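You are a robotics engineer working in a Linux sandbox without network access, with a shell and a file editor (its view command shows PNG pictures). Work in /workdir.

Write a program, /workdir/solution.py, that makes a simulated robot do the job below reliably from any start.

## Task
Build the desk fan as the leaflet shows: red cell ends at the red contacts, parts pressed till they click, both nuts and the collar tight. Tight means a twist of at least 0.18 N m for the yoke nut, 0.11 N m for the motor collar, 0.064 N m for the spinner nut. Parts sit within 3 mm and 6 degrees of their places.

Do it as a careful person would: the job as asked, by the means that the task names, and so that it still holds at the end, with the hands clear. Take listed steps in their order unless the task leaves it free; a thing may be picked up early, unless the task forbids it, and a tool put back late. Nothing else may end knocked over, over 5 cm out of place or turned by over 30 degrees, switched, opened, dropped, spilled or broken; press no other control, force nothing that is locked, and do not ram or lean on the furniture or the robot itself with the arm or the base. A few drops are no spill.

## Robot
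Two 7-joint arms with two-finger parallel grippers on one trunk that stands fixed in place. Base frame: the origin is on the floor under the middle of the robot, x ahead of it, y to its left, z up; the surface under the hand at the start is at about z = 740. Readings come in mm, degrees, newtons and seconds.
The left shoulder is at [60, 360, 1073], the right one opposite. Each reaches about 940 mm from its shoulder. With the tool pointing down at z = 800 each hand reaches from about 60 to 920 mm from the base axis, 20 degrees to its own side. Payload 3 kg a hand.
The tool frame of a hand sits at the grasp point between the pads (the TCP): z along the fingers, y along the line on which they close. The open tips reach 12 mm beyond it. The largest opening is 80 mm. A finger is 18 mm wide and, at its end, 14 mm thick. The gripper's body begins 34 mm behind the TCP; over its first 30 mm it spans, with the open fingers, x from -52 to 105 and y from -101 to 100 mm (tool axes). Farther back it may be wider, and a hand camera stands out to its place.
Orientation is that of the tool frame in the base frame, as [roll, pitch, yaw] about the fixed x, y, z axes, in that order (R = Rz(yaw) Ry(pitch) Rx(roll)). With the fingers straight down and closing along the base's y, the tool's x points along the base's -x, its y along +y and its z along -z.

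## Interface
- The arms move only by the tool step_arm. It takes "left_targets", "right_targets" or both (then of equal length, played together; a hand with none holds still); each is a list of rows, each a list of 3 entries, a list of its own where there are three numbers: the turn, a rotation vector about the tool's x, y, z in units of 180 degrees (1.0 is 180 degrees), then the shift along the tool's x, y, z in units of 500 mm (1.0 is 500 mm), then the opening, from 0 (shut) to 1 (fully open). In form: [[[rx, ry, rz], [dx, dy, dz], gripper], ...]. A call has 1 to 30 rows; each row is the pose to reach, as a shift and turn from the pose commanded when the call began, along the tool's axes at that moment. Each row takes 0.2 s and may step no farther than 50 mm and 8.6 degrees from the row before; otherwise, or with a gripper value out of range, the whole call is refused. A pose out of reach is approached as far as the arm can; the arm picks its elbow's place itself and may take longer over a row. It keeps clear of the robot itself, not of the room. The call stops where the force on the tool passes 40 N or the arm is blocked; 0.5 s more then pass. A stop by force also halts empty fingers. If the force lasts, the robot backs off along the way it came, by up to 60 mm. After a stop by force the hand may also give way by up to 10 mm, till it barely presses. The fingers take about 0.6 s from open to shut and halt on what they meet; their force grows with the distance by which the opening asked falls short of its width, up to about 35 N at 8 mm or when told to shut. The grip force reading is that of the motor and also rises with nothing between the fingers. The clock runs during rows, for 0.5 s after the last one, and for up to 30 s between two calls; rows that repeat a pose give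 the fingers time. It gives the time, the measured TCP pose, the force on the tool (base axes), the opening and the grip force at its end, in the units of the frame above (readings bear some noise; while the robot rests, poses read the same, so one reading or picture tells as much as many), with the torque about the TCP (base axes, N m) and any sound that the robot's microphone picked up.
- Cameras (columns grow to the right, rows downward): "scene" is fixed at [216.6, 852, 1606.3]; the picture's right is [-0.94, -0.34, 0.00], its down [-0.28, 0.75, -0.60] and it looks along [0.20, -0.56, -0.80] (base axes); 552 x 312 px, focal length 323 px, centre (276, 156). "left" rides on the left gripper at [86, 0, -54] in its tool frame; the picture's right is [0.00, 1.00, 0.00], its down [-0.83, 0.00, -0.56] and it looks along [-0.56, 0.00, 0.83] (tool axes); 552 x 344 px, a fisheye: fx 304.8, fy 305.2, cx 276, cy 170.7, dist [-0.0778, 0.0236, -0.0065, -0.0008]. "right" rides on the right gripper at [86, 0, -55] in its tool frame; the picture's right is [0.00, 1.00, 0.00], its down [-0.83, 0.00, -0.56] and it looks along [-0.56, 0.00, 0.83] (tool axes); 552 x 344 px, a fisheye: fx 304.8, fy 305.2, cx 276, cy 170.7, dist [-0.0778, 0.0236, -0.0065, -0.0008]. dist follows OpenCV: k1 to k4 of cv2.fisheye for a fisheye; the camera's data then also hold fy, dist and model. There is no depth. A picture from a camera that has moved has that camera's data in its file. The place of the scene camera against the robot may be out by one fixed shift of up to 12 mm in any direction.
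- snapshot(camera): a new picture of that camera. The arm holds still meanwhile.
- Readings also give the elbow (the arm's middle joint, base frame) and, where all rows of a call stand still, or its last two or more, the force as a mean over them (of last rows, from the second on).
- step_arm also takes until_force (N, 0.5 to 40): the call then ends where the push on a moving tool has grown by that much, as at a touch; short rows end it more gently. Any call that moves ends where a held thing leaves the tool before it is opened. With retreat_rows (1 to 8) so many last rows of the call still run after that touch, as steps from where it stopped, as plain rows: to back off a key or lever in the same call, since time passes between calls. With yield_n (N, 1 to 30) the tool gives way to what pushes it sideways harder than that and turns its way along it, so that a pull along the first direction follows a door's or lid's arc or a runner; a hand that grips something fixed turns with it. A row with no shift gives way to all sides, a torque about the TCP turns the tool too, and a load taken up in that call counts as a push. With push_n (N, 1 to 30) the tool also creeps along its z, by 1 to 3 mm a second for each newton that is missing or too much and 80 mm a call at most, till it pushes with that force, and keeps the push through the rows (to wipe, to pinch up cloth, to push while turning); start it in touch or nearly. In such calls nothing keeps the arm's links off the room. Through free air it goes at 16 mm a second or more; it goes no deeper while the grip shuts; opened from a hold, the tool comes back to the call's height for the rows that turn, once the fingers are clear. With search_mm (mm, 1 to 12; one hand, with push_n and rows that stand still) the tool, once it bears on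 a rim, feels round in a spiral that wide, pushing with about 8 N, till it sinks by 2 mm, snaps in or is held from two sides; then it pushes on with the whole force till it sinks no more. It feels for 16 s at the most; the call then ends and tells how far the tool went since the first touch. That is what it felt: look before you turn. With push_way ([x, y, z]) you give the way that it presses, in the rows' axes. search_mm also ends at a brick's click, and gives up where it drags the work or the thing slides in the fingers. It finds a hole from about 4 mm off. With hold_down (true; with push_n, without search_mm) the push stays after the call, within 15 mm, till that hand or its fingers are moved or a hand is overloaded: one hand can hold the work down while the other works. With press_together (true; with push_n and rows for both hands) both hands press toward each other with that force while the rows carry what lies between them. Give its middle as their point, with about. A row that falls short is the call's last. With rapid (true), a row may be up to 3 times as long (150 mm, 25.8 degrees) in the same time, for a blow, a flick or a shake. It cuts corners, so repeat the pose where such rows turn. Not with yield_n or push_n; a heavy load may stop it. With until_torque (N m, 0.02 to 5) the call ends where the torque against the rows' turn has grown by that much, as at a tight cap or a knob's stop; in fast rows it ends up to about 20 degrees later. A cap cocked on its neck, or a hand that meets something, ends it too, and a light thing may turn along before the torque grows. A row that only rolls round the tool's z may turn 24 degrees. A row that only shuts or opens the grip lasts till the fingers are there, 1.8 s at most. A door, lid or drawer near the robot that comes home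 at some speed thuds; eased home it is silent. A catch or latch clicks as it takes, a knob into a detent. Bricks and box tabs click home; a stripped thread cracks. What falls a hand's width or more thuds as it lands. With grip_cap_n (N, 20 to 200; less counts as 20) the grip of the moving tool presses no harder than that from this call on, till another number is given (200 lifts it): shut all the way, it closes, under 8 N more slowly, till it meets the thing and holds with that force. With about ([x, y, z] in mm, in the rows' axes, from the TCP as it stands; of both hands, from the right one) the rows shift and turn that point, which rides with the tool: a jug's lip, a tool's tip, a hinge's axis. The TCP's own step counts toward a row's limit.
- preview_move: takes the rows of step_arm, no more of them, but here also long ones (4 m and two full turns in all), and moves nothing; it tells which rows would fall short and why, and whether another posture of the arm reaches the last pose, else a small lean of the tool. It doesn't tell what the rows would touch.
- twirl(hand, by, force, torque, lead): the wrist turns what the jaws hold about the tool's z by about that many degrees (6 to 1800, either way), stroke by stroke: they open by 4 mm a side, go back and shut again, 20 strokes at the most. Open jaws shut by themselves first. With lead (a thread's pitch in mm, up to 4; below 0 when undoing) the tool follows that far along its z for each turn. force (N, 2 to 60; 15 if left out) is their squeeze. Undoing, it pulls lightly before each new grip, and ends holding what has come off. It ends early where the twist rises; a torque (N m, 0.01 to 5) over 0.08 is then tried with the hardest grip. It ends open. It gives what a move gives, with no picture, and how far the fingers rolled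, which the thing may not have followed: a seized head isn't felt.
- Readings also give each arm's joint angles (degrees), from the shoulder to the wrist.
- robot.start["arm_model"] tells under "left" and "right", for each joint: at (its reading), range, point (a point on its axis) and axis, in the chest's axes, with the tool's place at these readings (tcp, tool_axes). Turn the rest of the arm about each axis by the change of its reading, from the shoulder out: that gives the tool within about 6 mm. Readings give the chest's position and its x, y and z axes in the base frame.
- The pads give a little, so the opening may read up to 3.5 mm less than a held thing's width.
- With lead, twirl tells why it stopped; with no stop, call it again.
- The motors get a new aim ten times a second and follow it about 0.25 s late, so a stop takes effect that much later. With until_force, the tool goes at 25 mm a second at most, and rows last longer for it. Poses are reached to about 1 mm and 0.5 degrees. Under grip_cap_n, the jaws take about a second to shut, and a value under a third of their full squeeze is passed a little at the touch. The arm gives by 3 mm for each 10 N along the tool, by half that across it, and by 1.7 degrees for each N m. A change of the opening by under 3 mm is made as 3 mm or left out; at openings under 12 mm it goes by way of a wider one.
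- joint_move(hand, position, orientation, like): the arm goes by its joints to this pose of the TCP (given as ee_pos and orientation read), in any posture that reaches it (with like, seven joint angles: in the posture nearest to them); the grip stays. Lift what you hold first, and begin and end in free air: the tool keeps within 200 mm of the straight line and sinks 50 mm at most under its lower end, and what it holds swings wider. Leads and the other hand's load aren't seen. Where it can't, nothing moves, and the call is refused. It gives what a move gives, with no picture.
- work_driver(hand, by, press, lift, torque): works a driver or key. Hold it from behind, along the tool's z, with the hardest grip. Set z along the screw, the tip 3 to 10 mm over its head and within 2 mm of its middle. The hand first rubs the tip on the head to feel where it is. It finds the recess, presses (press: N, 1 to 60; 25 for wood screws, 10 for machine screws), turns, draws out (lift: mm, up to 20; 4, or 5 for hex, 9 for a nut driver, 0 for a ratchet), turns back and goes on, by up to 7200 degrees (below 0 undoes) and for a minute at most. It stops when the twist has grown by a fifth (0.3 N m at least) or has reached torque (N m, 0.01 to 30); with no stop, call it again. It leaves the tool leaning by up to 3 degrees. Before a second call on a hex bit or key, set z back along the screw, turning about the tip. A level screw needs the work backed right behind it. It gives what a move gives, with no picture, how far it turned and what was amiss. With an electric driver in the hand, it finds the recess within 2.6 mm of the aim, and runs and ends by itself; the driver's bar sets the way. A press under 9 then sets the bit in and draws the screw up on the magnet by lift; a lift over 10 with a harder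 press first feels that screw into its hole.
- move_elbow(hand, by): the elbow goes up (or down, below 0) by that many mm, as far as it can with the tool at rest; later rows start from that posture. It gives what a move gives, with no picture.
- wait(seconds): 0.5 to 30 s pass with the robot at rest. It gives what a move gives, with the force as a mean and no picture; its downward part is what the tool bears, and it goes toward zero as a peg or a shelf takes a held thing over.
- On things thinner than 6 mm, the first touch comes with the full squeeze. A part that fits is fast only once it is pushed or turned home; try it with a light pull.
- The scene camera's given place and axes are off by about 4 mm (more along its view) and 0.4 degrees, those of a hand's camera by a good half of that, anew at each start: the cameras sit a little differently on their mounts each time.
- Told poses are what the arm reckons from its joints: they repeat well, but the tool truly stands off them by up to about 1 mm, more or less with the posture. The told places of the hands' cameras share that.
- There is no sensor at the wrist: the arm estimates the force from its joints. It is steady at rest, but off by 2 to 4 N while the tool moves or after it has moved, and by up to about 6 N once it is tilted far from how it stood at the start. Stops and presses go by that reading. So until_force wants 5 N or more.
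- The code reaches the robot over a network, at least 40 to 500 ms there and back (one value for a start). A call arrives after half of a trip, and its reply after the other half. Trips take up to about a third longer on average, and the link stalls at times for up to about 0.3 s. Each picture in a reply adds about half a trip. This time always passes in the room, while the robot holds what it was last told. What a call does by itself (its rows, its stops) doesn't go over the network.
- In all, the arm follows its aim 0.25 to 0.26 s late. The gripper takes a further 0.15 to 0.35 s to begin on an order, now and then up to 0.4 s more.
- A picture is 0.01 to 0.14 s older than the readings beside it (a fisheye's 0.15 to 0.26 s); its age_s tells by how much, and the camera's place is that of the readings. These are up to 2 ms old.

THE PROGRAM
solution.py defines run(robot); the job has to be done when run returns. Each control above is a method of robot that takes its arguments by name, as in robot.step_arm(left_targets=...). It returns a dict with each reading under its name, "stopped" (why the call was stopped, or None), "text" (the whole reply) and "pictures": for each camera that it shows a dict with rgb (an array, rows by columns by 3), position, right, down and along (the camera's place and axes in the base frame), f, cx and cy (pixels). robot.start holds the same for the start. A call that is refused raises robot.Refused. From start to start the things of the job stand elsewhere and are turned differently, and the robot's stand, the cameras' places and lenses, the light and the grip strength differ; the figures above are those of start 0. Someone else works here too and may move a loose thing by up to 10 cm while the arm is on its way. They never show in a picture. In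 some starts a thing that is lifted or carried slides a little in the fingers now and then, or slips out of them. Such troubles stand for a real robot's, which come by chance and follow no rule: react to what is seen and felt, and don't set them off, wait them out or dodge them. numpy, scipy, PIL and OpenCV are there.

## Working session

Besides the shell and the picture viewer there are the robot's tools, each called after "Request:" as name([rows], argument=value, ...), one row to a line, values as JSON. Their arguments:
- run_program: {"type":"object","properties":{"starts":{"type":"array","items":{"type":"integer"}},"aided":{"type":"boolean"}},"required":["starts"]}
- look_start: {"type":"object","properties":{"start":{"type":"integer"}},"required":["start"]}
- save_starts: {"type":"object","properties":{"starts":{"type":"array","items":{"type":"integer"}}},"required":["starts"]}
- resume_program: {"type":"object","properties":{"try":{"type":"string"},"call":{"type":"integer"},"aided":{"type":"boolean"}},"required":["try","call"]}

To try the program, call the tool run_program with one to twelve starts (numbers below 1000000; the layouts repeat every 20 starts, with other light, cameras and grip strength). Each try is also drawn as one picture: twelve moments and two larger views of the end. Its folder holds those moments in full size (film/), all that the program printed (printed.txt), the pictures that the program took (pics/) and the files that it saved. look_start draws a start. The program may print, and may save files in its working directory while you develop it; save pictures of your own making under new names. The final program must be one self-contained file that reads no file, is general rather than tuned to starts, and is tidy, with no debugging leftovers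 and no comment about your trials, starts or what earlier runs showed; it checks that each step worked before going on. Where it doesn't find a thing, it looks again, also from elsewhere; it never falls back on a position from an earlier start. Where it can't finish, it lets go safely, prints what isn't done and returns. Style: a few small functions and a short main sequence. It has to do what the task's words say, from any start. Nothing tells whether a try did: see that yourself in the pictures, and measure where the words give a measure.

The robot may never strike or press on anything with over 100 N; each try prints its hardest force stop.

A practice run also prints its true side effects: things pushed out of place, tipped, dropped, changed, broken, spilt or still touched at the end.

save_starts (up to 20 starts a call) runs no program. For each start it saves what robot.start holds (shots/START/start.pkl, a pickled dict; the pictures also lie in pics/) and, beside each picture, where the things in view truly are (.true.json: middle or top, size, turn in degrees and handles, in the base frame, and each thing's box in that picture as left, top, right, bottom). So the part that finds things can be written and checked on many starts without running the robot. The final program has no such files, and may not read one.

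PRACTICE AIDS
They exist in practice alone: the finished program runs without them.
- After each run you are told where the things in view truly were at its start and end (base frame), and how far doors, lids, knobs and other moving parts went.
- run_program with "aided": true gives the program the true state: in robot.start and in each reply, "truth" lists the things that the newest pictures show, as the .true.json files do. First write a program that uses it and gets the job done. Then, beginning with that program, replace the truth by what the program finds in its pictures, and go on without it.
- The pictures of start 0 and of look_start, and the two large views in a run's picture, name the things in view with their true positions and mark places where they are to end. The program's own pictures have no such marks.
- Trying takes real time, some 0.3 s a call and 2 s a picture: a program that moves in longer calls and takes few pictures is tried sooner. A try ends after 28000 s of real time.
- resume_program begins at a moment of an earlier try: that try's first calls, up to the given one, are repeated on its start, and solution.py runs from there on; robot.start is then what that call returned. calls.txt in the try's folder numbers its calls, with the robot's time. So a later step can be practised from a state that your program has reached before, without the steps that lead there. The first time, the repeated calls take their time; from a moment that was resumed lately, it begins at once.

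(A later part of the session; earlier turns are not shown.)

```bash
cd /workdir && cat src/d_see.py
```

```text
# ---------------------------------------------------------------- pictures and shapes

MAT, TEAL, GREEN, BLUE, RED, YELLOW, ORANGE, CREAM, GREY, BLACK = (1 << k for k in range(10))
STEEL, NOT_MAT = CREAM | GREY | BLACK, 2 * BLACK - 1 - MAT


def name_paints(rgb):
    """The paint of each pixel, judged against the green mat."""
    red, green, blue = np.moveaxis(rgb + 1, -1, 0)
    greenish = (green > 1.25 * red) & (green > blue)
    mat = np.median(rgb[greenish], axis=0) + 1 if greenish.sum() > 2000 else np.array([50.0, 85.0, 78.0])
    greener, bluer = (green - red) / (mat[1] - mat[0]), (blue - green + mat[1] - mat[2]) / (mat[1] - mat[0])
    like = ((np.abs(greener - 1) < 0.4) & (np.abs(bluer) < 0.3)).astype(np.float32)
    greener *= (cv2.blur(like, (91, 91)) + 0.05) / (cv2.blur(like * greener, (91, 91)) + 0.05)
    warmth, hue = 1 - blue / red, (green - blue) / np.maximum(red - blue, 1)
    rules = {BLUE: (bluer > 0.5) & (blue > 1.3 * red), GREEN: (greener > 0.9) & (bluer < -0.55), TEAL: greener > 1.33, MAT: greener > 0.42,
             RED: (red > 1.25 * green) & (hue < 0.27), ORANGE: (warmth > 0.3) & (hue < 0.54), YELLOW: (warmth > 0.3) | (warmth > 0.15) & (hue > 0.9),
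             CREAM: green > 1.55 * mat[1], BLACK: green < 0.65 * mat[1]}
    return np.select(list(rules.values()), list(rules), GREY)


class View:
    """A picture of a hand's fisheye camera."""

    def __init__(self, picture, mount_error):
        self.rgb = picture["rgb"].astype(np.float32)
        self.smooth = cv2.GaussianBlur(self.rgb, (0, 0), 0.7)
        self.told = shift(*picture["position"])
        self.told[:3, :3] = Rotation.from_matrix(np.array([picture[k] for k in ("right", "down", "along")]).T).as_matrix()
        self.pose = self.told @ mount_error
        self.focal, self.centre = np.array([picture["f"], picture["fy"]]), np.array([picture["cx"], picture["cy"]]) - 0.5
        self.dist = picture["dist"]
        self.tool, self.width = picture["tool"], picture["width"]

    @property
    def eye(self):
        return self.pose[:3, 3]

    def project(self, points):
        local = (points - self.eye) @ self.pose[:3, :3]
        off_axis = np.hypot(local[..., 0], local[..., 1]) + 1e-9
        angle = np.minimum(np.arctan2(off_axis, local[..., 2]), 1.3)
        bent = angle * np.polyval([*self.dist[::-1], 1], angle ** 2)
        return self.centre + self.focal * local[..., :2] * (bent / off_axis)[..., None]

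    def sees(self, points, margin=4):
        """Which points lie in the picture and not behind the fingers."""
        u, v = np.moveaxis(self.project(points), -1, 0)
        inside = (np.abs(u - 275.5) < 276 - margin) & (np.abs(v - 171.5) < 172 - margin) & (np.hypot(u - 276, v - 171) < 305)
        local, eye = apply(inv(self.tool), points), apply(inv(self.tool), self.eye)
        for solid in fingers(self.width) if np.any(inside & (v > 200)) else ():
            inside &= ~solid.hides(local, eye)
        return inside

    @cached_property
    def paint_map(self):
        return name_paints(self.smooth)

    def paints(self, points):
        u, v = np.rint(self.project(points)).astype(int).T
        return self.paint_map[v.clip(0, 343), u.clip(0, 551)]

    def colours(self, pixels):
        flat = pixels.reshape(-1, 2).astype(np.float32)
        grid = np.pad(flat, ((0, -len(flat) % 1000), (0, 0))).reshape(-1, 1000, 2)
        found = cv2.remap(self.smooth, grid, None, cv2.INTER_LINEAR, borderMode=cv2.BORDER_REPLICATE)
        return found.reshape(-1, 3)[:len(flat)].reshape(*pixels.shape[:-1], 3)


def spaced(low, high, step):
    return np.linspace(low, high, int(np.ceil((high - low) / step)) + 1)


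def slab(start, way, low, high):
    """Where along rays a coordinate enters and leaves an interval."""
    way = np.where(np.abs(way) < 1e-9, 1e-9, way)
    a, b = (low - start) / way, (high - start) / way
    return np.minimum(a, b), np.maximum(a, b)


class Round:
    """A cylinder or tube along z. Its edges to look for: t(op), b(ottom), s(ides), i(nner top)."""

    def __init__(self, radius, bottom, top, edges="tbs", bore=0.0, at=(0.0, 0.0)):
        self.radius, self.bottom, self.top, self.edges, self.bore = radius, bottom, top, edges, bore
        self.at = np.array([*at, 0.0])

    def outline(self, eye):
        lines = []
        for mark, radius, z in (("t", self.radius, self.top), ("b", self.radius, self.bottom), ("i", self.bore, self.top)):
            if mark in self.edges:
                a = np.linspace(0, 2 * np.pi, int(np.clip(radius * 4, 12, 140)), endpoint=False)
                ring = np.c_[np.cos(a), np.sin(a), 0 * a]
                lines.append((self.at + radius * ring + z * UP, np.cross(UP, ring)))
        if "s" in self.edges:
            x, y, _ = eye - self.at
            z = np.linspace(self.bottom, self.top, int((self.top - self.bottom) / 1.5) + 3)[1:-1, None]
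            for side in (-1, 1) if np.hypot(x, y) > self.radius else ():
                a = np.arctan2(y, x) + side * np.arccos(self.radius / np.hypot(x, y))
                lines.append((self.at + self.radius * np.array([np.cos(a), np.sin(a), 0]) + z * UP, UP + 0 * z))
        return lines

    def hides(self, points, eye):
        start, way = points - self.at, eye - points

        def within(radius):
            a, b = (way[..., :2] ** 2).sum(-1) + 1e-9, (start[..., :2] * way[..., :2]).sum(-1)
            half = np.sqrt(np.maximum(b * b - a * ((start[..., :2] ** 2).sum(-1) - radius ** 2), 0))
            return (-b - half) / a, (-b + half) / a

        (enter, leave), (near, far) = slab(start[..., 2], way[..., 2], self.bottom + 0.1, self.top - 0.1), within(self.radius - 0.1)
        enter, leave = np.maximum(np.maximum(enter, near), 0), np.minimum(np.minimum(leave, far), 1)
        near, far = within(self.bore + 0.1 if self.bore else 0)
        return (enter < leave) & ~((near <= enter) & (leave <= far))

    def distance(self, points):
        out = np.linalg.norm((points - self.at)[:, :2], axis=1)
        radial = np.maximum(out - self.radius, self.bore - out if self.bore else -np.inf)
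        return np.maximum(radial, np.maximum(self.bottom - points[:, 2], points[:, 2] - self.top))

    def surface(self, step):
        rings = [(r, z) for r in spaced(self.bore, self.radius, step) for z in spaced(self.bottom, self.top, step)
                 if r in (self.bore, self.radius) or z in (self.bottom, self.top)]
        return self.at + [(r * np.cos(a), r * np.sin(a), z) for r, z in rings for a in spaced(0, 2 * np.pi, step / max(r, 1.5 * step))]


class Block:
    """A box. Its edges to look for: those along x, y and z; with t, those of the top alone."""

    def __init__(self, x, y, z, edges="xyz"):
        self.low, self.high = np.sort([x, y, z]).T.astype(float)
        self.edges = edges

    def outline(self, eye):
        lines = []
        for axis in (k for k in range(3) if "xyz"[k] in self.edges):
            count = int(np.clip((self.high - self.low)[axis] / 1.5, 1, 30)) + 2
            for corner in range(4):
                points = np.tile(np.where(np.roll([0, corner & 1, corner >> 1], axis), self.high, self.low), (count - 2, 1))
                points[:, axis] = np.linspace(self.low[axis], self.high[axis], count)[1:-1]
                if "t" not in self.edges or axis == 2 or points[0, 2] == self.high[2]:
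                    lines.append((points, np.eye(3)[axis] + 0 * points))
        return lines

    def hides(self, points, eye):
        enter, leave = slab(points, eye - points, self.low + 0.1, self.high - 0.1)
        return np.maximum(enter.max(-1), 0) < np.minimum(leave.min(-1), 1)

    def distance(self, points):
        return np.maximum(self.low - points, points - self.high).max(1)

    def surface(self, step):
        grid = np.stack(np.meshgrid(*(spaced(a, b, step) for a, b in zip(self.low, self.high))), -1).reshape(-1, 3)
        return grid[self.distance(grid) > -1e-6]


def fingers(width):
    """What the fingers hide from the camera, in the tool frame."""
    inner = width / 2
    return [Block(x, side * np.array(y), z) for side in (-1, 1) for x, y, z in (
        ((-10, 10), (inner - 0.5, inner + 16), (-12, 13)), ((-12, 12), (inner + 3, inner + 30), (-40, -9)))]


def finger_edges(width):
    """The clear edges on the camera's side of the fingers, in the tool frame."""
    lines = ((8.1, -3.5), (8.1, 7.0)), ((12.95, -3.5), (12.95, 7.0)), ((9.3, 8.65), (11.8, 8.65))
    points, tangents = [], []
    for side in (-1, 1):
        for line in lines:
            a, b = (np.array([10.85, side * (width / 2 + y), z]) for y, z in line)
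            points.append(np.linspace(a, b, 16))
            tangents.append(np.tile((b - a) / np.linalg.norm(b - a), (16, 1)))
    return np.vstack(points), np.vstack(tangents)


def shown(view, points, items):
    """Which points a view shows in spite of some shapes, given with their poses."""
    seen = view.sees(points)
    for shape, pose in items:
        local, eye = apply(inv(pose), points), apply(inv(pose), view.eye)
        for solid in shape:
            seen &= ~solid.hides(local, eye)
    return seen


def visible_edges(shape, pose, view, others=()):
    """Points on a shape's edges that the view shows, and their directions, in the shape's frame."""
    eye = apply(inv(pose), view.eye)
    points, tangents = (np.vstack(column) for column in zip(*[line for solid in shape for line in solid.outline(eye)]))
    seen = shown(view, apply(pose, points), [(shape, pose), *others])
    return points[seen], tangents[seen]


def painted(paint, *solids):
    """Gives solids their paint, and some points at which to look for it."""
    for solid in solids:
        points = solid.surface(np.ptp(solid.surface(8), axis=0).max() / 13)
        solid.paint, solid.marks = paint, points[np.random.default_rng(0).permutation(len(points))[:150]]
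    return list(solids)


def paint_share(items, views, others=()):
    """How far the solids in view show their paints."""
    solids = [(solid, pose) for shape, pose in items for solid in shape]
    points = np.vstack([apply(pose, solid.marks) for solid, pose in solids])
    owner = np.repeat(np.arange(len(solids)), [len(solid.marks) for solid, _ in solids])
    wanted, right, count = np.array([solid.paint for solid, _ in solids])[owner], 0, 0
    for view in views:
        seen = shown(view, points, [*items, *others])
        count += np.bincount(owner, seen)
        right += np.bincount(owner, seen & (view.paints(points) & wanted > 0))
    return np.sum(right / (count + 3)) / (np.sum(count / (count + 3)) + 1e-9)


def across(view, points, tangents):
    """The pixels of edge points, and the unit steps along and across their edges."""
    pixels = view.project(points)
    along = view.project(points + 0.1 * tangents) - pixels
    along /= np.linalg.norm(along, axis=-1, keepdims=True) + 1e-9
    return pixels, along, along[..., ::-1] * [1, -1]


def find_edges(view, points, tangents, reach):
    """For each edge point, how many pixels aside the picture has an edge, and how clear that one is."""
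    pixels, along, normal = across(view, points, tangents)
    steps = np.arange(-reach - 1.5, reach + 1.6, 0.5)
    profile = sum(view.colours((pixels + k * along)[:, None] + steps[:, None] * normal[:, None]) for k in (-1, 0, 1)) / 3
    slope = np.linalg.norm(profile[:, 4:] - profile[:, :-4], axis=2) / 2
    peaks = np.where((slope[:, 1:-1] >= slope[:, :-2]) & (slope[:, 1:-1] > slope[:, 2:]), slope[:, 1:-1], 0)
    best = np.argmax(np.sqrt(peaks) * np.exp(-0.5 * (steps[3:-3] / reach) ** 2), axis=1)
    left, top, right = (slope[np.arange(len(best)), best + k] for k in range(3))
    offset = steps[best + 3] + 0.25 * (left - right) / np.minimum(left - 2 * top + right, -1e-6)
    clear = np.clip((peaks.max(1) > 0) * (top - 1.5) / 8, 0, 1)
    return np.clip(offset, -reach - 1, reach + 1), clear, normal


def edge_equations(view, pose, points, tangents, reach, pivot):
    """A row for each edge point: its pixels' change with the pivot's six motions and the camera's six,
    then the change that the picture asks for, then its weight."""
    points = apply(pose, points)
    offset, clear, normal = find_edges(view, points, tangents @ pose[:3, :3].T, reach)
    pull = np.stack([((view.project(points + e) - view.project(points - e)) * normal).sum(1) for e in np.eye(3) / 2], 1)
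    moved, seen_from = (np.c_[pull @ frame[:3, :3], np.radians(np.cross(points - frame[:3, 3], pull)) @ frame[:3, :3]]
                        for frame in (pivot, view.pose))
    return np.c_[moved, -seen_from, offset, clear]


def fit(items, views, freedom, others=(), pivot=None, reaches=(6, 4, 3, 2, 2), mount_freedom=0.0):
    """Moves shapes, given with their poses, as one body onto the edges in the views.

    freedom: how far it may be off along and about the pivot's axes. With mount_freedom, the camera's place
    on the hand is found as well. Returns the motion and the share of the edges that are there."""
    pivot = shift(*items[0][1][:3, 3]) if pivot is None else pivot
    spread = np.maximum(np.r_[freedom, np.broadcast_to(mount_freedom, 6)], 1e-3)
    motion, total, share = np.eye(4), np.zeros(12), 0.0
    edges = [(view, pose, *visible_edges(shape, pose, view, [*items[:k], *items[k + 1:], *others]))
             for view in views for k, (shape, pose) in enumerate(items)]
    for reach in reaches:
        table = [edge_equations(view, motion @ pose, points, tangents, reach, motion @ pivot)
                 for view, pose, points, tangents in edges if len(points)]
        for view in views if np.any(mount_freedom) else ():
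            table.append(edge_equations(view, view.tool, *finger_edges(view.width), reach, pivot) * (np.arange(14) >= 6))
        if not table:
            break
        table = np.vstack(table)
        rows, offsets, weights, step = table[:, :12], table[:, 12], table[:, 13], np.zeros(12)
        for scale in (reach, reach / 2, reach / 4, reach / 4):
            trust = weights / (1 + ((offsets - rows @ step) / scale) ** 2) ** 2
            step = np.linalg.solve(rows.T @ (rows * trust[:, None]) + np.diag(spread ** -2.0),
                                   rows.T @ (trust * offsets) - total / spread ** 2)
        total += step
        share = np.mean((np.abs(offsets - rows @ step) < 1.0) * np.minimum(1, 3 * weights))
        motion = motion @ pivot @ shift(*step[:3]) @ turn(*step[3:6]) @ inv(pivot)
        for view in views if np.any(mount_freedom) else ():
            view.pose = view.pose @ shift(*step[6:9]) @ turn(*step[9:])
    return motion, share
```

```bash
cd /workdir && cat src/e_parts.py
```

```text
# ---------------------------------------------------------------- the parts (mm, z = 0 where they stand)

ANY_YAW, ALONG_Y, ALONG_X = tuple(range(0, 360, 15)), (0, 180), (90, 270)
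SIDES, TILTS = (-1, 1), (0, 15, -15, 30, -30, 45)


class Part:
    """A part, and what the leaflet says about it.

    onto, seat: the part that takes it, and its pose in that part's frame. entry: how far above its seat it
    begins to engage. grips: point, width and tool yaws. spins: the turns about z that make no difference."""

    def __init__(self, name, shape, onto=None, seat=np.eye(4), entry=0.0, grips=(), spins=ANY_YAW, press=0.0, twist=0.0, lying=None, short=0.0, grain=3.5,
                 tilts=TILTS):
        self.name, self.shape, self.onto, self.seat, self.entry = name, shape, onto, seat, entry
        self.grips, self.spins, self.press, self.twist = grips, spins, press, twist
        self.lying, self.short, self.tilts = lying, short, tilts
        self.cloud = np.vstack([solid.surface(grain) for solid in shape])
        self.pose, self.mounted = None, False

    @property
    def item(self):
        return self.shape, self.pose

    @property
    def home(self):
        return self.onto.pose @ self.seat

    def lies(self, pose):
        return self.lying is not None and lean(pose) > 45

    def rests(self):
        """The ways in which it may rest on the table, in small steps of yaw."""
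        if self.short:
            return [shift(z=TABLE + 12) @ turn(z=yaw) @ turn(x=-90) for yaw in ANY_YAW]
        step = 6 if self.cloud[:, 0].max() > 60 else 15
        rests = [turn(z=yaw) for yaw in range(0, 360 // len(self.spins), step)][:1 if self.spins == ANY_YAW else None]
        if self.lying:
            rests += [turn(z=yaw) @ turn(x=s * self.lying[0]) for yaw in ANY_YAW for s in SIDES[len(self.spins) > 1:]]
        return [self.rested(rest) for rest in rests]

    def rested(self, pose):
        """The same pose, but just touching the table."""
        return raised(pose, TABLE - apply(pose, self.cloud)[:, 2].min())


def make_parts():
    """The foot, then the other parts in the leaflet's order."""
    def contacts(y):
        return (Block((29 * s, 41.1 * s), (y - 0.7, y + 0.7), (4.2, 18.7)) for s in SIDES)

    foot = Part("foot", painted(CREAM, Round(68.1, 3.9, 10.8, "tb", 62.4), Round(65, 10.8, 13.8, "i", 62.4), Round(64, 0, 4.2, ""))
                + painted(STEEL, Round(8.85, 4.2, 37), Round(3.9, 37, 58, "s"), *contacts(-30.3))
                + painted(RED | ORANGE, *contacts(38.2)), spins=(0,))
    board = Part("board", painted(GREY | CREAM, Block((13.1, 24.9), (-5.9, 5.9), (1.6, 11.7)), Round(2.4, 11.7, 26.5, "ts", at=(19, 0)))
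                 + painted(GREY | BLACK, Block((-24.9, -13.1), (-5.9, 5.9), (1.6, 11.7)), Round(1.2, 11.7, 27.2, "s", at=(-19, 0)))
                 + painted(BLUE, Block((-27, 27), (-7.9, 7.9), (0, 1.6))),
                 foot, shift(0, -44.2, 9.4), 6, [((0, 0, 18.5), 50, ALONG_X)], (0,), press=15, lying=(101, 13))
    cells = [Part("cell", painted(GREEN, Round(9.2, -32.4, 21.5)) + painted(RED, Round(9.2, 21.5, 32.4)),
                  foot, shift(35 * s, 4, 13.4) @ turn(x=-90), 7, [((0, -13, 0), 65, ALONG_Y)], (0,), press=15, short=6) for s in SIDES]
    weight = Part("weight", painted(STEEL, Round(18.4, 0, 19.8, "tbsi", 9.7)), foot, shift(z=5.2), 53, [((0, 0, 24), 36.8, ANY_YAW)])
    cover = Part("cover", painted(CREAM, Round(68.2, 0, 15.3, "tb"), Block((-13.3, 13.3), (-13.3, 13.3), (15.3, 28.4)))
                 + painted(STEEL | MAT, Round(9.8, 15.3, 28.41, "t"))
                 + painted(BLACK | GREY | MAT, *(Round(4.1, 14, 15.51, "t", at=(19.1 * s, -44.3)) for s in SIDES)),
                 foot, shift(z=12.2), 32, [((0, 0, 30), 26.6, ALONG_X + ALONG_Y)], (0,), press=20)
    button = Part("button", painted(TEAL, Round(6.5, 0, 10, "ts")), board, shift(-19, 0, 21.7), 8, [((0, 0, 14), 13, ANY_YAW)], press=12)
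    knob = Part("knob", painted(YELLOW, Round(10.4, 0, 12.5, "ts")), board, shift(19, 0, 21.3), 8, [((0, 0, 15), 21, ANY_YAW)], press=12)
    yoke = Part("yoke", painted(TEAL, *(solid for s in SIDES for solid in (
        Block((-21.2, 21.2), (14.2 * s, 21.2 * s), (0, 11.2)), Block((14.2 * s, 21.2 * s), (-14.2, 14.2), (0, 11.2), "y"),
        Block((21.2 * s, 78 * s), (-12.2, 12.2), (0, 11.2), "x"), Block((78 * s, 86 * s), (-12.1, 12.1), (0, 73.5)),
        *(Block((78 * s, 86 * s), (5.45 * t, 12.1 * t), (73.5, 96.5)) for t in SIDES)))),
        cover, shift(z=16), 14, [((82 * s, 0, 68), 24.2, ALONG_Y) for s in SIDES], (0, 180))
    nut = Part("yoke nut", painted(STEEL, Round(19.7, 0, 17.8, "tb")), cover, shift(z=28.4), 16, [((0, 0, 22), 40, ANY_YAW)], twist=0.18, tilts=(13,))
    drum = Part("drum", painted(CREAM | GREY, Round(70.1, 14.8, 69, "tbi", 67.7), Round(20.6, 0, 21.5, "ti", 16.65), Round(62, 0, 10, ""),
                                *(Block((70.1 * s, 86.3 * s), (-5.2, 5.2), (38.8, 49.2)) for s in SIDES)),
                yoke, shift(z=34.7), 24, [((0, 69 * s, 62), 2.5, ALONG_Y) for s in SIDES], (0, 180))
    caps = [Part("cap", painted(STEEL, Block((-15.4, 15.4), (-7.2, 7.2), (0, 14)), Block((-14.9, 14.9), (-6.7, 6.7), (14, 22.3))),
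                 yoke, shift(82 * s, 0, 84) @ turn(z=90), 14, [((0, 0, 18), 31, ALONG_X)], (0, 180), press=20, lying=(90, 16)) for s in SIDES]
    motor = Part("motor", painted(STEEL, Round(16, 0, 28), Round(16.01, 9.3, 21.3, "tb"), Round(2.4, 34, 65, "s"))
                 + painted(YELLOW | ORANGE, Round(7, 28, 34, "ts")), drum, shift(z=3), 19, [((0, 0, 34), 32, ANY_YAW)], lying=(90, 18))
    collar = Part("collar", painted(STEEL, Round(25.1, 0, 21, "tbi", 9.2)), drum, shift(z=13), 9, [((0, 0, 25), 51, ANY_YAW)], twist=0.11)
    rotor = Part("rotor", painted(TEAL, Round(16.65, 0, 24, "ti", 3.1)) + painted(TEAL | MAT, Round(60, 2, 15, "", 16.65)),
                 motor, shift(z=34), 31, [((0, 0, 29), 33.3, ANY_YAW)])
    spinner = Part("spinner nut", painted(ORANGE, Round(11.3, 0, 12, "ts")), motor, shift(z=58), 7, [((0, 0, 14.5), 23, ANY_YAW)], twist=0.064)
    guard = Part("guard", painted(CREAM, Round(68, 0, 12.4, "ti", 62.6), Round(20.8, 12, 23.4, "ti", 13.3))
                 + painted(STEEL | MAT, Round(62.6, 0, 12, "")), drum, shift(z=63), 6, [((0, 0, 27), 41.6, ANY_YAW)], press=20)
    badge = Part("badge", painted(YELLOW, Round(12.6, 0, 8.5, "ts"), Round(11, 8.5, 10, "t")),
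                 guard, shift(z=18), 6, [((0, 0, 17.5), 25, ANY_YAW)], press=15)
    return [foot, board, *cells, weight, cover, button, knob, yoke, nut, drum, *caps, motor, collar, rotor, spinner, guard, badge]


def make_fixtures():
    """The leaflet's stand and the cells' tray."""
    return [Part("leaflet", painted(STEEL, Block((0, 1), (-210, 210), (0, 297)), Block((1, 110), (-208, 208), (70, 250), "")), grain=12),
            Part("tray", painted(STEEL, Block((-42, 42), (-24, 24), (0, 9), "")))]


CAMERA, GAZE = np.array([86.0, 0.0, -54.5]), np.array([-0.563, 0.0, 0.827])
HAND_BODY = [Block((-20, 20), (-102, 102), (-100, -34.5), ""), Block((-46, 46), (-46, 46), (-170, -100), ""),
             Block((-55, -27), (-20, 20), (-100, -43.5), ""), Block((20, 100), (-20, 20), (-102, -66), ""),
             Block((72, 99), (-20, 20), (-66, -47), ""), Block((72, 109), (-20, 20), (-85, -56), "")]


def finger_shape(opening):
    inner = opening / 2
    return [Block((-x, x), (s * inner, s * (inner + y)), z, "") for s in SIDES for x, y, z in (
        (9, 14.5, (2, 12)), (10, 19, (-10, 2)), (11, 27, (-35, -10)))]


WIDE_HAND = HAND_BODY + [Block((-9, 9), (-60, 60), (-35, 12), "")]
```

```bash
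cd /workdir && cat src/ea_find.py src/f_bench.py
```

```text
# ---------------------------------------------------------------- finding things

class Plan:
    """The table from above, in squares of 2 mm, as some views agree on it."""

    def __init__(self, views):
        self.views, self.area = views, True
        self.grid = np.stack(np.meshgrid(np.arange(130, 960, 2.0), np.arange(-490, 840, 2.0), TABLE + 6), -1)[:, :, 0]
        points = self.grid.reshape(-1, 3)
        self.paints, self.weights = np.zeros((2, len(views), len(points)), np.float32)
        for view, paints, weights in zip(views, self.paints, self.weights):
            slant = np.linalg.norm(points[:, :2] - view.eye[:2], axis=1) / (view.eye[2] - TABLE)
            near = np.flatnonzero(slant < 1.3)
            near = near[view.sees(points[near])]
            paints[near], weights[near] = view.paints(points[near]), np.exp(-(slant[near] / 0.6) ** 2)
        self.paints, self.weights = self.paints.astype(np.int16), self.weights / (self.weights.sum(0) + 1e-9)

    def bound(self, leaflet):
        """Leaves out what is beyond the mat or behind the leaflet."""
        labels, _ = ndimage.label(ndimage.binary_opening(self.share(MAT) > 0.6, iterations=3))
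        mat = cv2.findNonZero(np.uint8(labels == 1 + np.bincount(labels.ravel())[1:].argmax()))
        x, y, _ = np.moveaxis(apply(turn(z=-heading(leaflet)), self.grid - leaflet[:3, 3]), -1, 0)
        mat = cv2.fillConvexPoly(np.zeros(x.shape, np.uint8), cv2.convexHull(mat), 1)
        return ndimage.binary_erosion(mat, iterations=4) & ((x < -6) | (np.abs(y) > 220))

    def share(self, paint):
        return (self.weights * (self.paints & paint > 0)).sum(0).reshape(self.grid.shape[:2])

    def patches(self, paint):
        """The points of each patch of a paint, without the faint rim that tall things cast."""
        paint, level = (paint | STEEL, 0.65) if paint & STEEL else (paint, 0.3)
        share = self.share(paint)
        labels, _ = ndimage.label(ndimage.binary_closing((share > level) & self.area, iterations=2))
        for k, box in enumerate(ndimage.find_objects(labels)):
            inside = np.where(labels[box] == k + 1, share[box], 0)
            if np.count_nonzero(inside) >= 6 and ndimage.binary_erosion(inside, np.ones((2, 2))).any():
                yield self.grid[box][inside > 0.7 * inside.max()]

    def best_views(self, point, radius, count=3):
        """The views that show a round place best."""
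        ring = point + Round(radius, 0, 0).surface(radius / 2)
        merit = [view.sees(ring).mean() ** 3 / np.linalg.norm(view.eye - point) ** 2 for view in self.views]
        return [self.views[k] for k in np.argsort(merit)[::-1][:count] if merit[k] > 0.3 * max(merit)]


def span(points):
    """The middle and the diameter of the circle round some points, seen from above."""
    middle, radius = cv2.minEnclosingCircle(cv2.convexHull(points[:, :2].astype(np.float32)))
    return np.array(middle), 2 * radius


def judge(items, views, turns):
    """Fits shapes onto each view from a rough start. Returns how like them the thing is, and their motion."""
    scores, motions = [], []
    for view in views:
        motion, edges = fit(items, [view], (6, 6, 1, 0, 0, 6 * turns), reaches=(8, 5, 3, 2))
        scores.append(edges * paint_share([(shape, motion @ pose) for shape, pose in items], [view]))
        motions.append(motion)
    return np.mean(scores), motions[np.argmax(scores)]


def recognise(part, plan):
    """For each patch that may be the part or its first solids: how like it that one is, and the part's pose there."""
    first = part.shape[0].paint
    for paint, key in ((first, np.vstack([solid.marks for solid in part.shape[:2] if solid.paint == first])), (NOT_MAT, part.cloud)):
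        rests = [(rest, *span(apply(rest, key))) for rest in part.rests()]
        for middle, size in map(span, plan.patches(paint)):
            starts = [shift(*(middle - at)) @ rest for rest, at, expected in rests if 0.7 * expected - 5 < size < 1.3 * expected + 8]
            views = plan.best_views(np.r_[middle, TABLE], size / 2 + 5)
            shares = np.array([paint_share([(part.shape, start)], views[:2]) for start in starts if views])
            tried = [(*judge([(part.shape, starts[k])], views[:1], len(starts) > 1), starts[k]) for k in np.argsort(-shares)[:8] if shares[k] > 0.2]
            if tried:
                _, motion, start = max(tried, key=lambda entry: entry[0])
                score, last = judge([(part.shape, motion @ start)], views, len(starts) > 1)
                yield score, last @ motion @ start


def identify(parts, plan):
    """Shares out the patches among parts. Returns the pose of each part that is found."""
    places, entries = [], {}
    for part in {part.name: part for part in parts}.values():
        for score, pose in recognise(part, plan):
            middle = span(apply(pose, part.cloud))[0]
            if not any(np.linalg.norm(middle - place) < 22 for place in places):
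                places.append(middle)
            key = part.name, np.linalg.norm(middle - np.array(places), axis=1).argmin()
            entries[key] = max(entries.get(key, (0, None)), (score, pose), key=lambda entry: entry[0])
    scores = np.array([[entries.get((part.name, k), [0])[0] for k in range(len(places))] for part in parts])
    return {parts[n]: entries[parts[n].name, k][1] for n, k in zip(*linear_sum_assignment(scores, maximize=True)) if scores[n, k] > 0.22}


def find_leaflet(plan):
    """The leaflet's pose, by the straight edge on which it stands."""
    bare, best = plan.share(MAT).astype(np.float32), (-np.inf, None)
    for yaw in np.arange(-30, 31, 1.5):
        x, y, _ = np.moveaxis(apply(turn(z=-yaw), np.stack(np.meshgrid(*[np.arange(-240, 241, 2)] * 2, 0), -1)[:, :, 0]), -1, 0)
        inside, before = (x > 0) & (x < 16) & (np.abs(y) < 210), (x > -16) & (x < 16) & (np.abs(y) < 226)
        match = cv2.filter2D(1 - 2 * bare, -1, np.float32(2.0 * inside - before), borderType=cv2.BORDER_CONSTANT)
        match[:, plan.grid[0, :, 0] < 450] = match[:, plan.grid[0, :, 0] > 930] = 0
        best = max(best, (match.max(), shift(*plan.grid.reshape(-1, 3)[match.argmax(), :2], TABLE) @ turn(z=yaw)), key=lambda entry: entry[0])
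    return best[1] @ turn(y=30)


# ---------------------------------------------------------------- what is where, and what the hands can do

Move = namedtuple("Move", "hand pick width place result home")


class Bench:
    """The table as far as it is known."""

    def __init__(self, robot):
        self.left, self.right = Hand(robot, "left"), Hand(robot, "right")
        self.parts = make_parts()
        self.foot = self.parts[0]
        self.foot.mounted = True
        self.leaflet, self.tray = self.fixtures = make_fixtures()
        self.spots = None
        self.parked = set()

    def things(self, but=()):
        held = (self.left.held, self.right.held)
        return [part for part in self.parts + self.fixtures if part.pose is not None and part not in (*but, *held)]

    def cloud(self, but=()):
        return np.vstack([np.zeros((1, 3))] + [apply(part.pose, part.cloud) for part in self.things(but)])

    def assembly(self):
        return [part for part in self.parts if part.mounted]

    def travel(self, hand, goal, opening=None):
        """Takes a hand to the goal, no higher than needed. The other one gets out of the way first."""
        other = self.right if hand is self.left else self.left
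        if other not in self.parked:
            self.parked |= {hand, other}
            self.travel(other, shift(400, 540 if other is self.left else -540, 1100) @ DOWN)
            self.parked = {other}
        if apart(hand.aim, hand.pose) > 2.5:
            hand.aim = hand.pose
        legs = None if abs(hand.joints[2]) > 55 else self.free_route(hand, goal)
        if legs is None:
            hand.swing(goal)
            legs = [between(hand.aim, goal)]
        if not hand.play(sum(legs, []) + [goal] * 2, opening):
            raise Trouble(hand.reply["stopped"])

    def free_route(self, hand, goal):
        cloud, floor = self.cloud(), max(hand.aim[2, 3], goal[2, 3])
        if apart(hand.aim, goal) > 80:
            hanging = max((tool[2, 3] - apply(tool @ hand.hold, hand.held.cloud)[:, 2].min()
                           for tool in (hand.aim, goal) if hand.held), default=0)
            floor = max(floor, TABLE + 60 + max(15, hanging))
        for height in np.arange(floor, 1200, 30):
            legs = hand.route(goal, height)
            if legs and all(room(WIDE_HAND, tool, cloud) > 18 and (not hand.held or room(hand.held.shape, tool @ hand.hold, cloud) > 18)
                            for tool in legs[1]):
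                return legs
        return None

    # ---- planning

    def can_stand(self, hand, tool, opening, cloud):
        """Whether a hand can come down to a tool pose without touching anything."""
        if table_room(tool, HAND_BODY) < 2.5 or table_room(tool, WIDE_HAND) < 1.0:
            return False
        joints = hand.chain.posture(tool)
        if hand.chain.slack(joints) < 5 or hand.chain.slack(hand.chain.solve(raised(tool, 70), joints)) < 3:
            return False
        return arm_room(hand.chain, joints, cloud) > 10 and comes_down(tool, opening, cloud)

    def moves(self, hand, part, pose, goals, home=False):
        """The ways for a hand to take a part from a pose to one of the goals (cost, pose), the handiest first."""
        others = self.cloud([part])
        around = np.vstack([others, apply(pose, part.cloud)])
        picks = list(grips(part, pose))
        costs = np.add.outer([cost + awkward(hand, tool) for cost, tool, _ in picks], [cost for cost, _ in goals])
        can_pick, failed = {}, set()
        for k, n in zip(*np.unravel_index(np.argsort(costs, axis=None, kind="stable"), costs.shape)):
            (_, pick, width), goal = picks[k], goals[n][1]
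            if k not in can_pick:
                can_pick[k] = self.can_stand(hand, pick, width + 2 * GAP, around)
            if can_pick[k]:
                place = goal @ inv(pose) @ pick
                place = place if home else raised(place, np.clip(1.2 - table_room(place, WIDE_HAND), 0, 3))
                key = (np.round(place, 2) + 0.0).tobytes()
                if key not in failed and self.can_stand(hand, place, width + 4, others):
                    yield Move(hand, pick, width, place, goal, home)
                failed.add(key)

    def free_spots(self, part, near, count=8):
        """Bare places on the table that the left hand reaches well."""
        grid = self.spots
        out = np.linalg.norm(grid - self.left.chain.shoulder[:2], axis=1)
        cloud, radius = self.cloud([part]), np.linalg.norm(part.cloud[:, :2], axis=1).max()
        gap = cKDTree(cloud[:, :2]).query(grid)[0] - radius
        cost = np.linalg.norm(grid - near[:2, 3], axis=1) / 3 + np.abs(out - 560) / 2 - 2 * np.minimum(gap, 70)
        spots = []
        for k in np.argsort(cost):
            if gap[k] > 22 and 400 < out[k] < 740 and all(np.linalg.norm(grid[k] - spot) > 65 for spot in spots):
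                spots.append(grid[k])
        return spots[:count]

    def plan(self, part, pose, detours):
        """The first of the moves that bring a part home, with so many stops on the table."""
        lies = part.lies(pose)
        if not detours:
            homes = [(0, raised(part.home, part.short) @ turn(z=spin)) for spin in part.spins]
            return None if lies else next(self.moves(self.left, part, pose, homes, home=True), None)
        attitude = turn(z=-heading(pose)) @ shift(*-pose[:3, 3]) @ pose
        rests = [(0, attitude)]
        if lies and detours == 1:
            rests = [(20 * rest, turn(x=np.sign(attitude[2, 1]) * rest)) for rest in (6, 12, 18, 24)]
        rests = [(cost, part.rested(rest)) for cost, rest in rests]
        goals = [(cost + 15 * rank + abs(yaw) / 10, shift(*spot) @ turn(z=heading(pose) + yaw) @ rest)
                 for rank, spot in enumerate(self.free_spots(part, pose)) for yaw in range(-180, 180, 30) for cost, rest in rests]
        for hand in (self.left, self.right):
            for move in islice(self.moves(hand, part, pose, goals), 12):
                after = move.result if len(rests) == 1 else shift(*move.result[:2, 3], TABLE) @ turn(z=heading(move.result))
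                if self.plan(part, after, detours - 1):
                    return move._replace(result=after)
        return None


GAP = 5.0


def grips(part, pose):
    """Cost, tool pose and width of each way to grip a part."""
    choices = [((0, 0, part.lying[1]), part.grips[0][1], ALONG_X)] if part.lies(pose) else part.grips
    for tilt in part.tilts:
        for point, width, yaws in choices:
            for yaw in yaws:
                tool = shift(*apply(pose, point)) @ turn(z=heading(pose) + yaw) @ turn(y=tilt) @ DOWN
                corner = 12 * np.cos(np.radians(tilt)) + 9 * abs(np.sin(np.radians(tilt)))
                yield 3 * abs(tilt), raised(tool, max(corner - 12, TABLE + 1.5 + corner - tool[2, 3])), width


def awkward(hand, tool):
    """How far a tool's yaw is from the middle of the wrist's range."""
    return abs(wrap(hand.chain.sense * (hand.chain.bearing(tool) - heading(tool @ DOWN)) - hand.chain.range[6].mean())) / 10


def room(shape, pose, cloud):
    """How far a shape keeps from a cloud of points."""
    local = apply(inv(pose), cloud[(np.abs(cloud - pose[:3, 3]).max(1) < 180) & (cloud[:, 2] > pose[2, 3] - 80)])
    return min(solid.distance(local).min(initial=100.0) for solid in shape)


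def comes_down(tool, opening, cloud):
    """Whether a hand on its way straight down to a pose misses all points of a cloud."""
    body = cloud[(np.abs(cloud[:, :2] - tool[:2, 3]).max(1) < 190) & (cloud[:, 2] > TABLE + table_room(tool, HAND_BODY) - 3)]
    tips = cloud[(np.abs(cloud[:, :2] - tool[:2, 3]).max(1) < 45 + opening / 2) & (cloud[:, 2] > tool[2, 3] - 18)]
    for points, boxes, margin in ((tips, finger_shape(opening), 0.6), (body, HAND_BODY, 2.0)):
        for box in boxes:
            enter, leave = slab(apply(inv(tool), points), -tool[2, :3], box.low - margin, box.high + margin)
            if np.any(np.maximum(enter.max(1), 0) < leave.min(1)):
                return False
    return True


def table_room(tool, boxes):
    return tool[2, 3] - TABLE + (np.array([(box.low, box.high) for box in boxes]) * tool[2, :3]).min(1).sum(1).min()


def arm_room(chain, joints, cloud):
    """How far the wrist and the forearm keep from the table and from a cloud of points."""
    tool, points, _ = chain.forward(joints)
    spine = np.vstack([np.linspace(points[3], points[5], 7), apply(tool, (0, 0, -195))])
    return min(spine[:, 2].min() - TABLE, cKDTree(spine).query(cloud[::8])[0].min(initial=200.0)) - 70
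```

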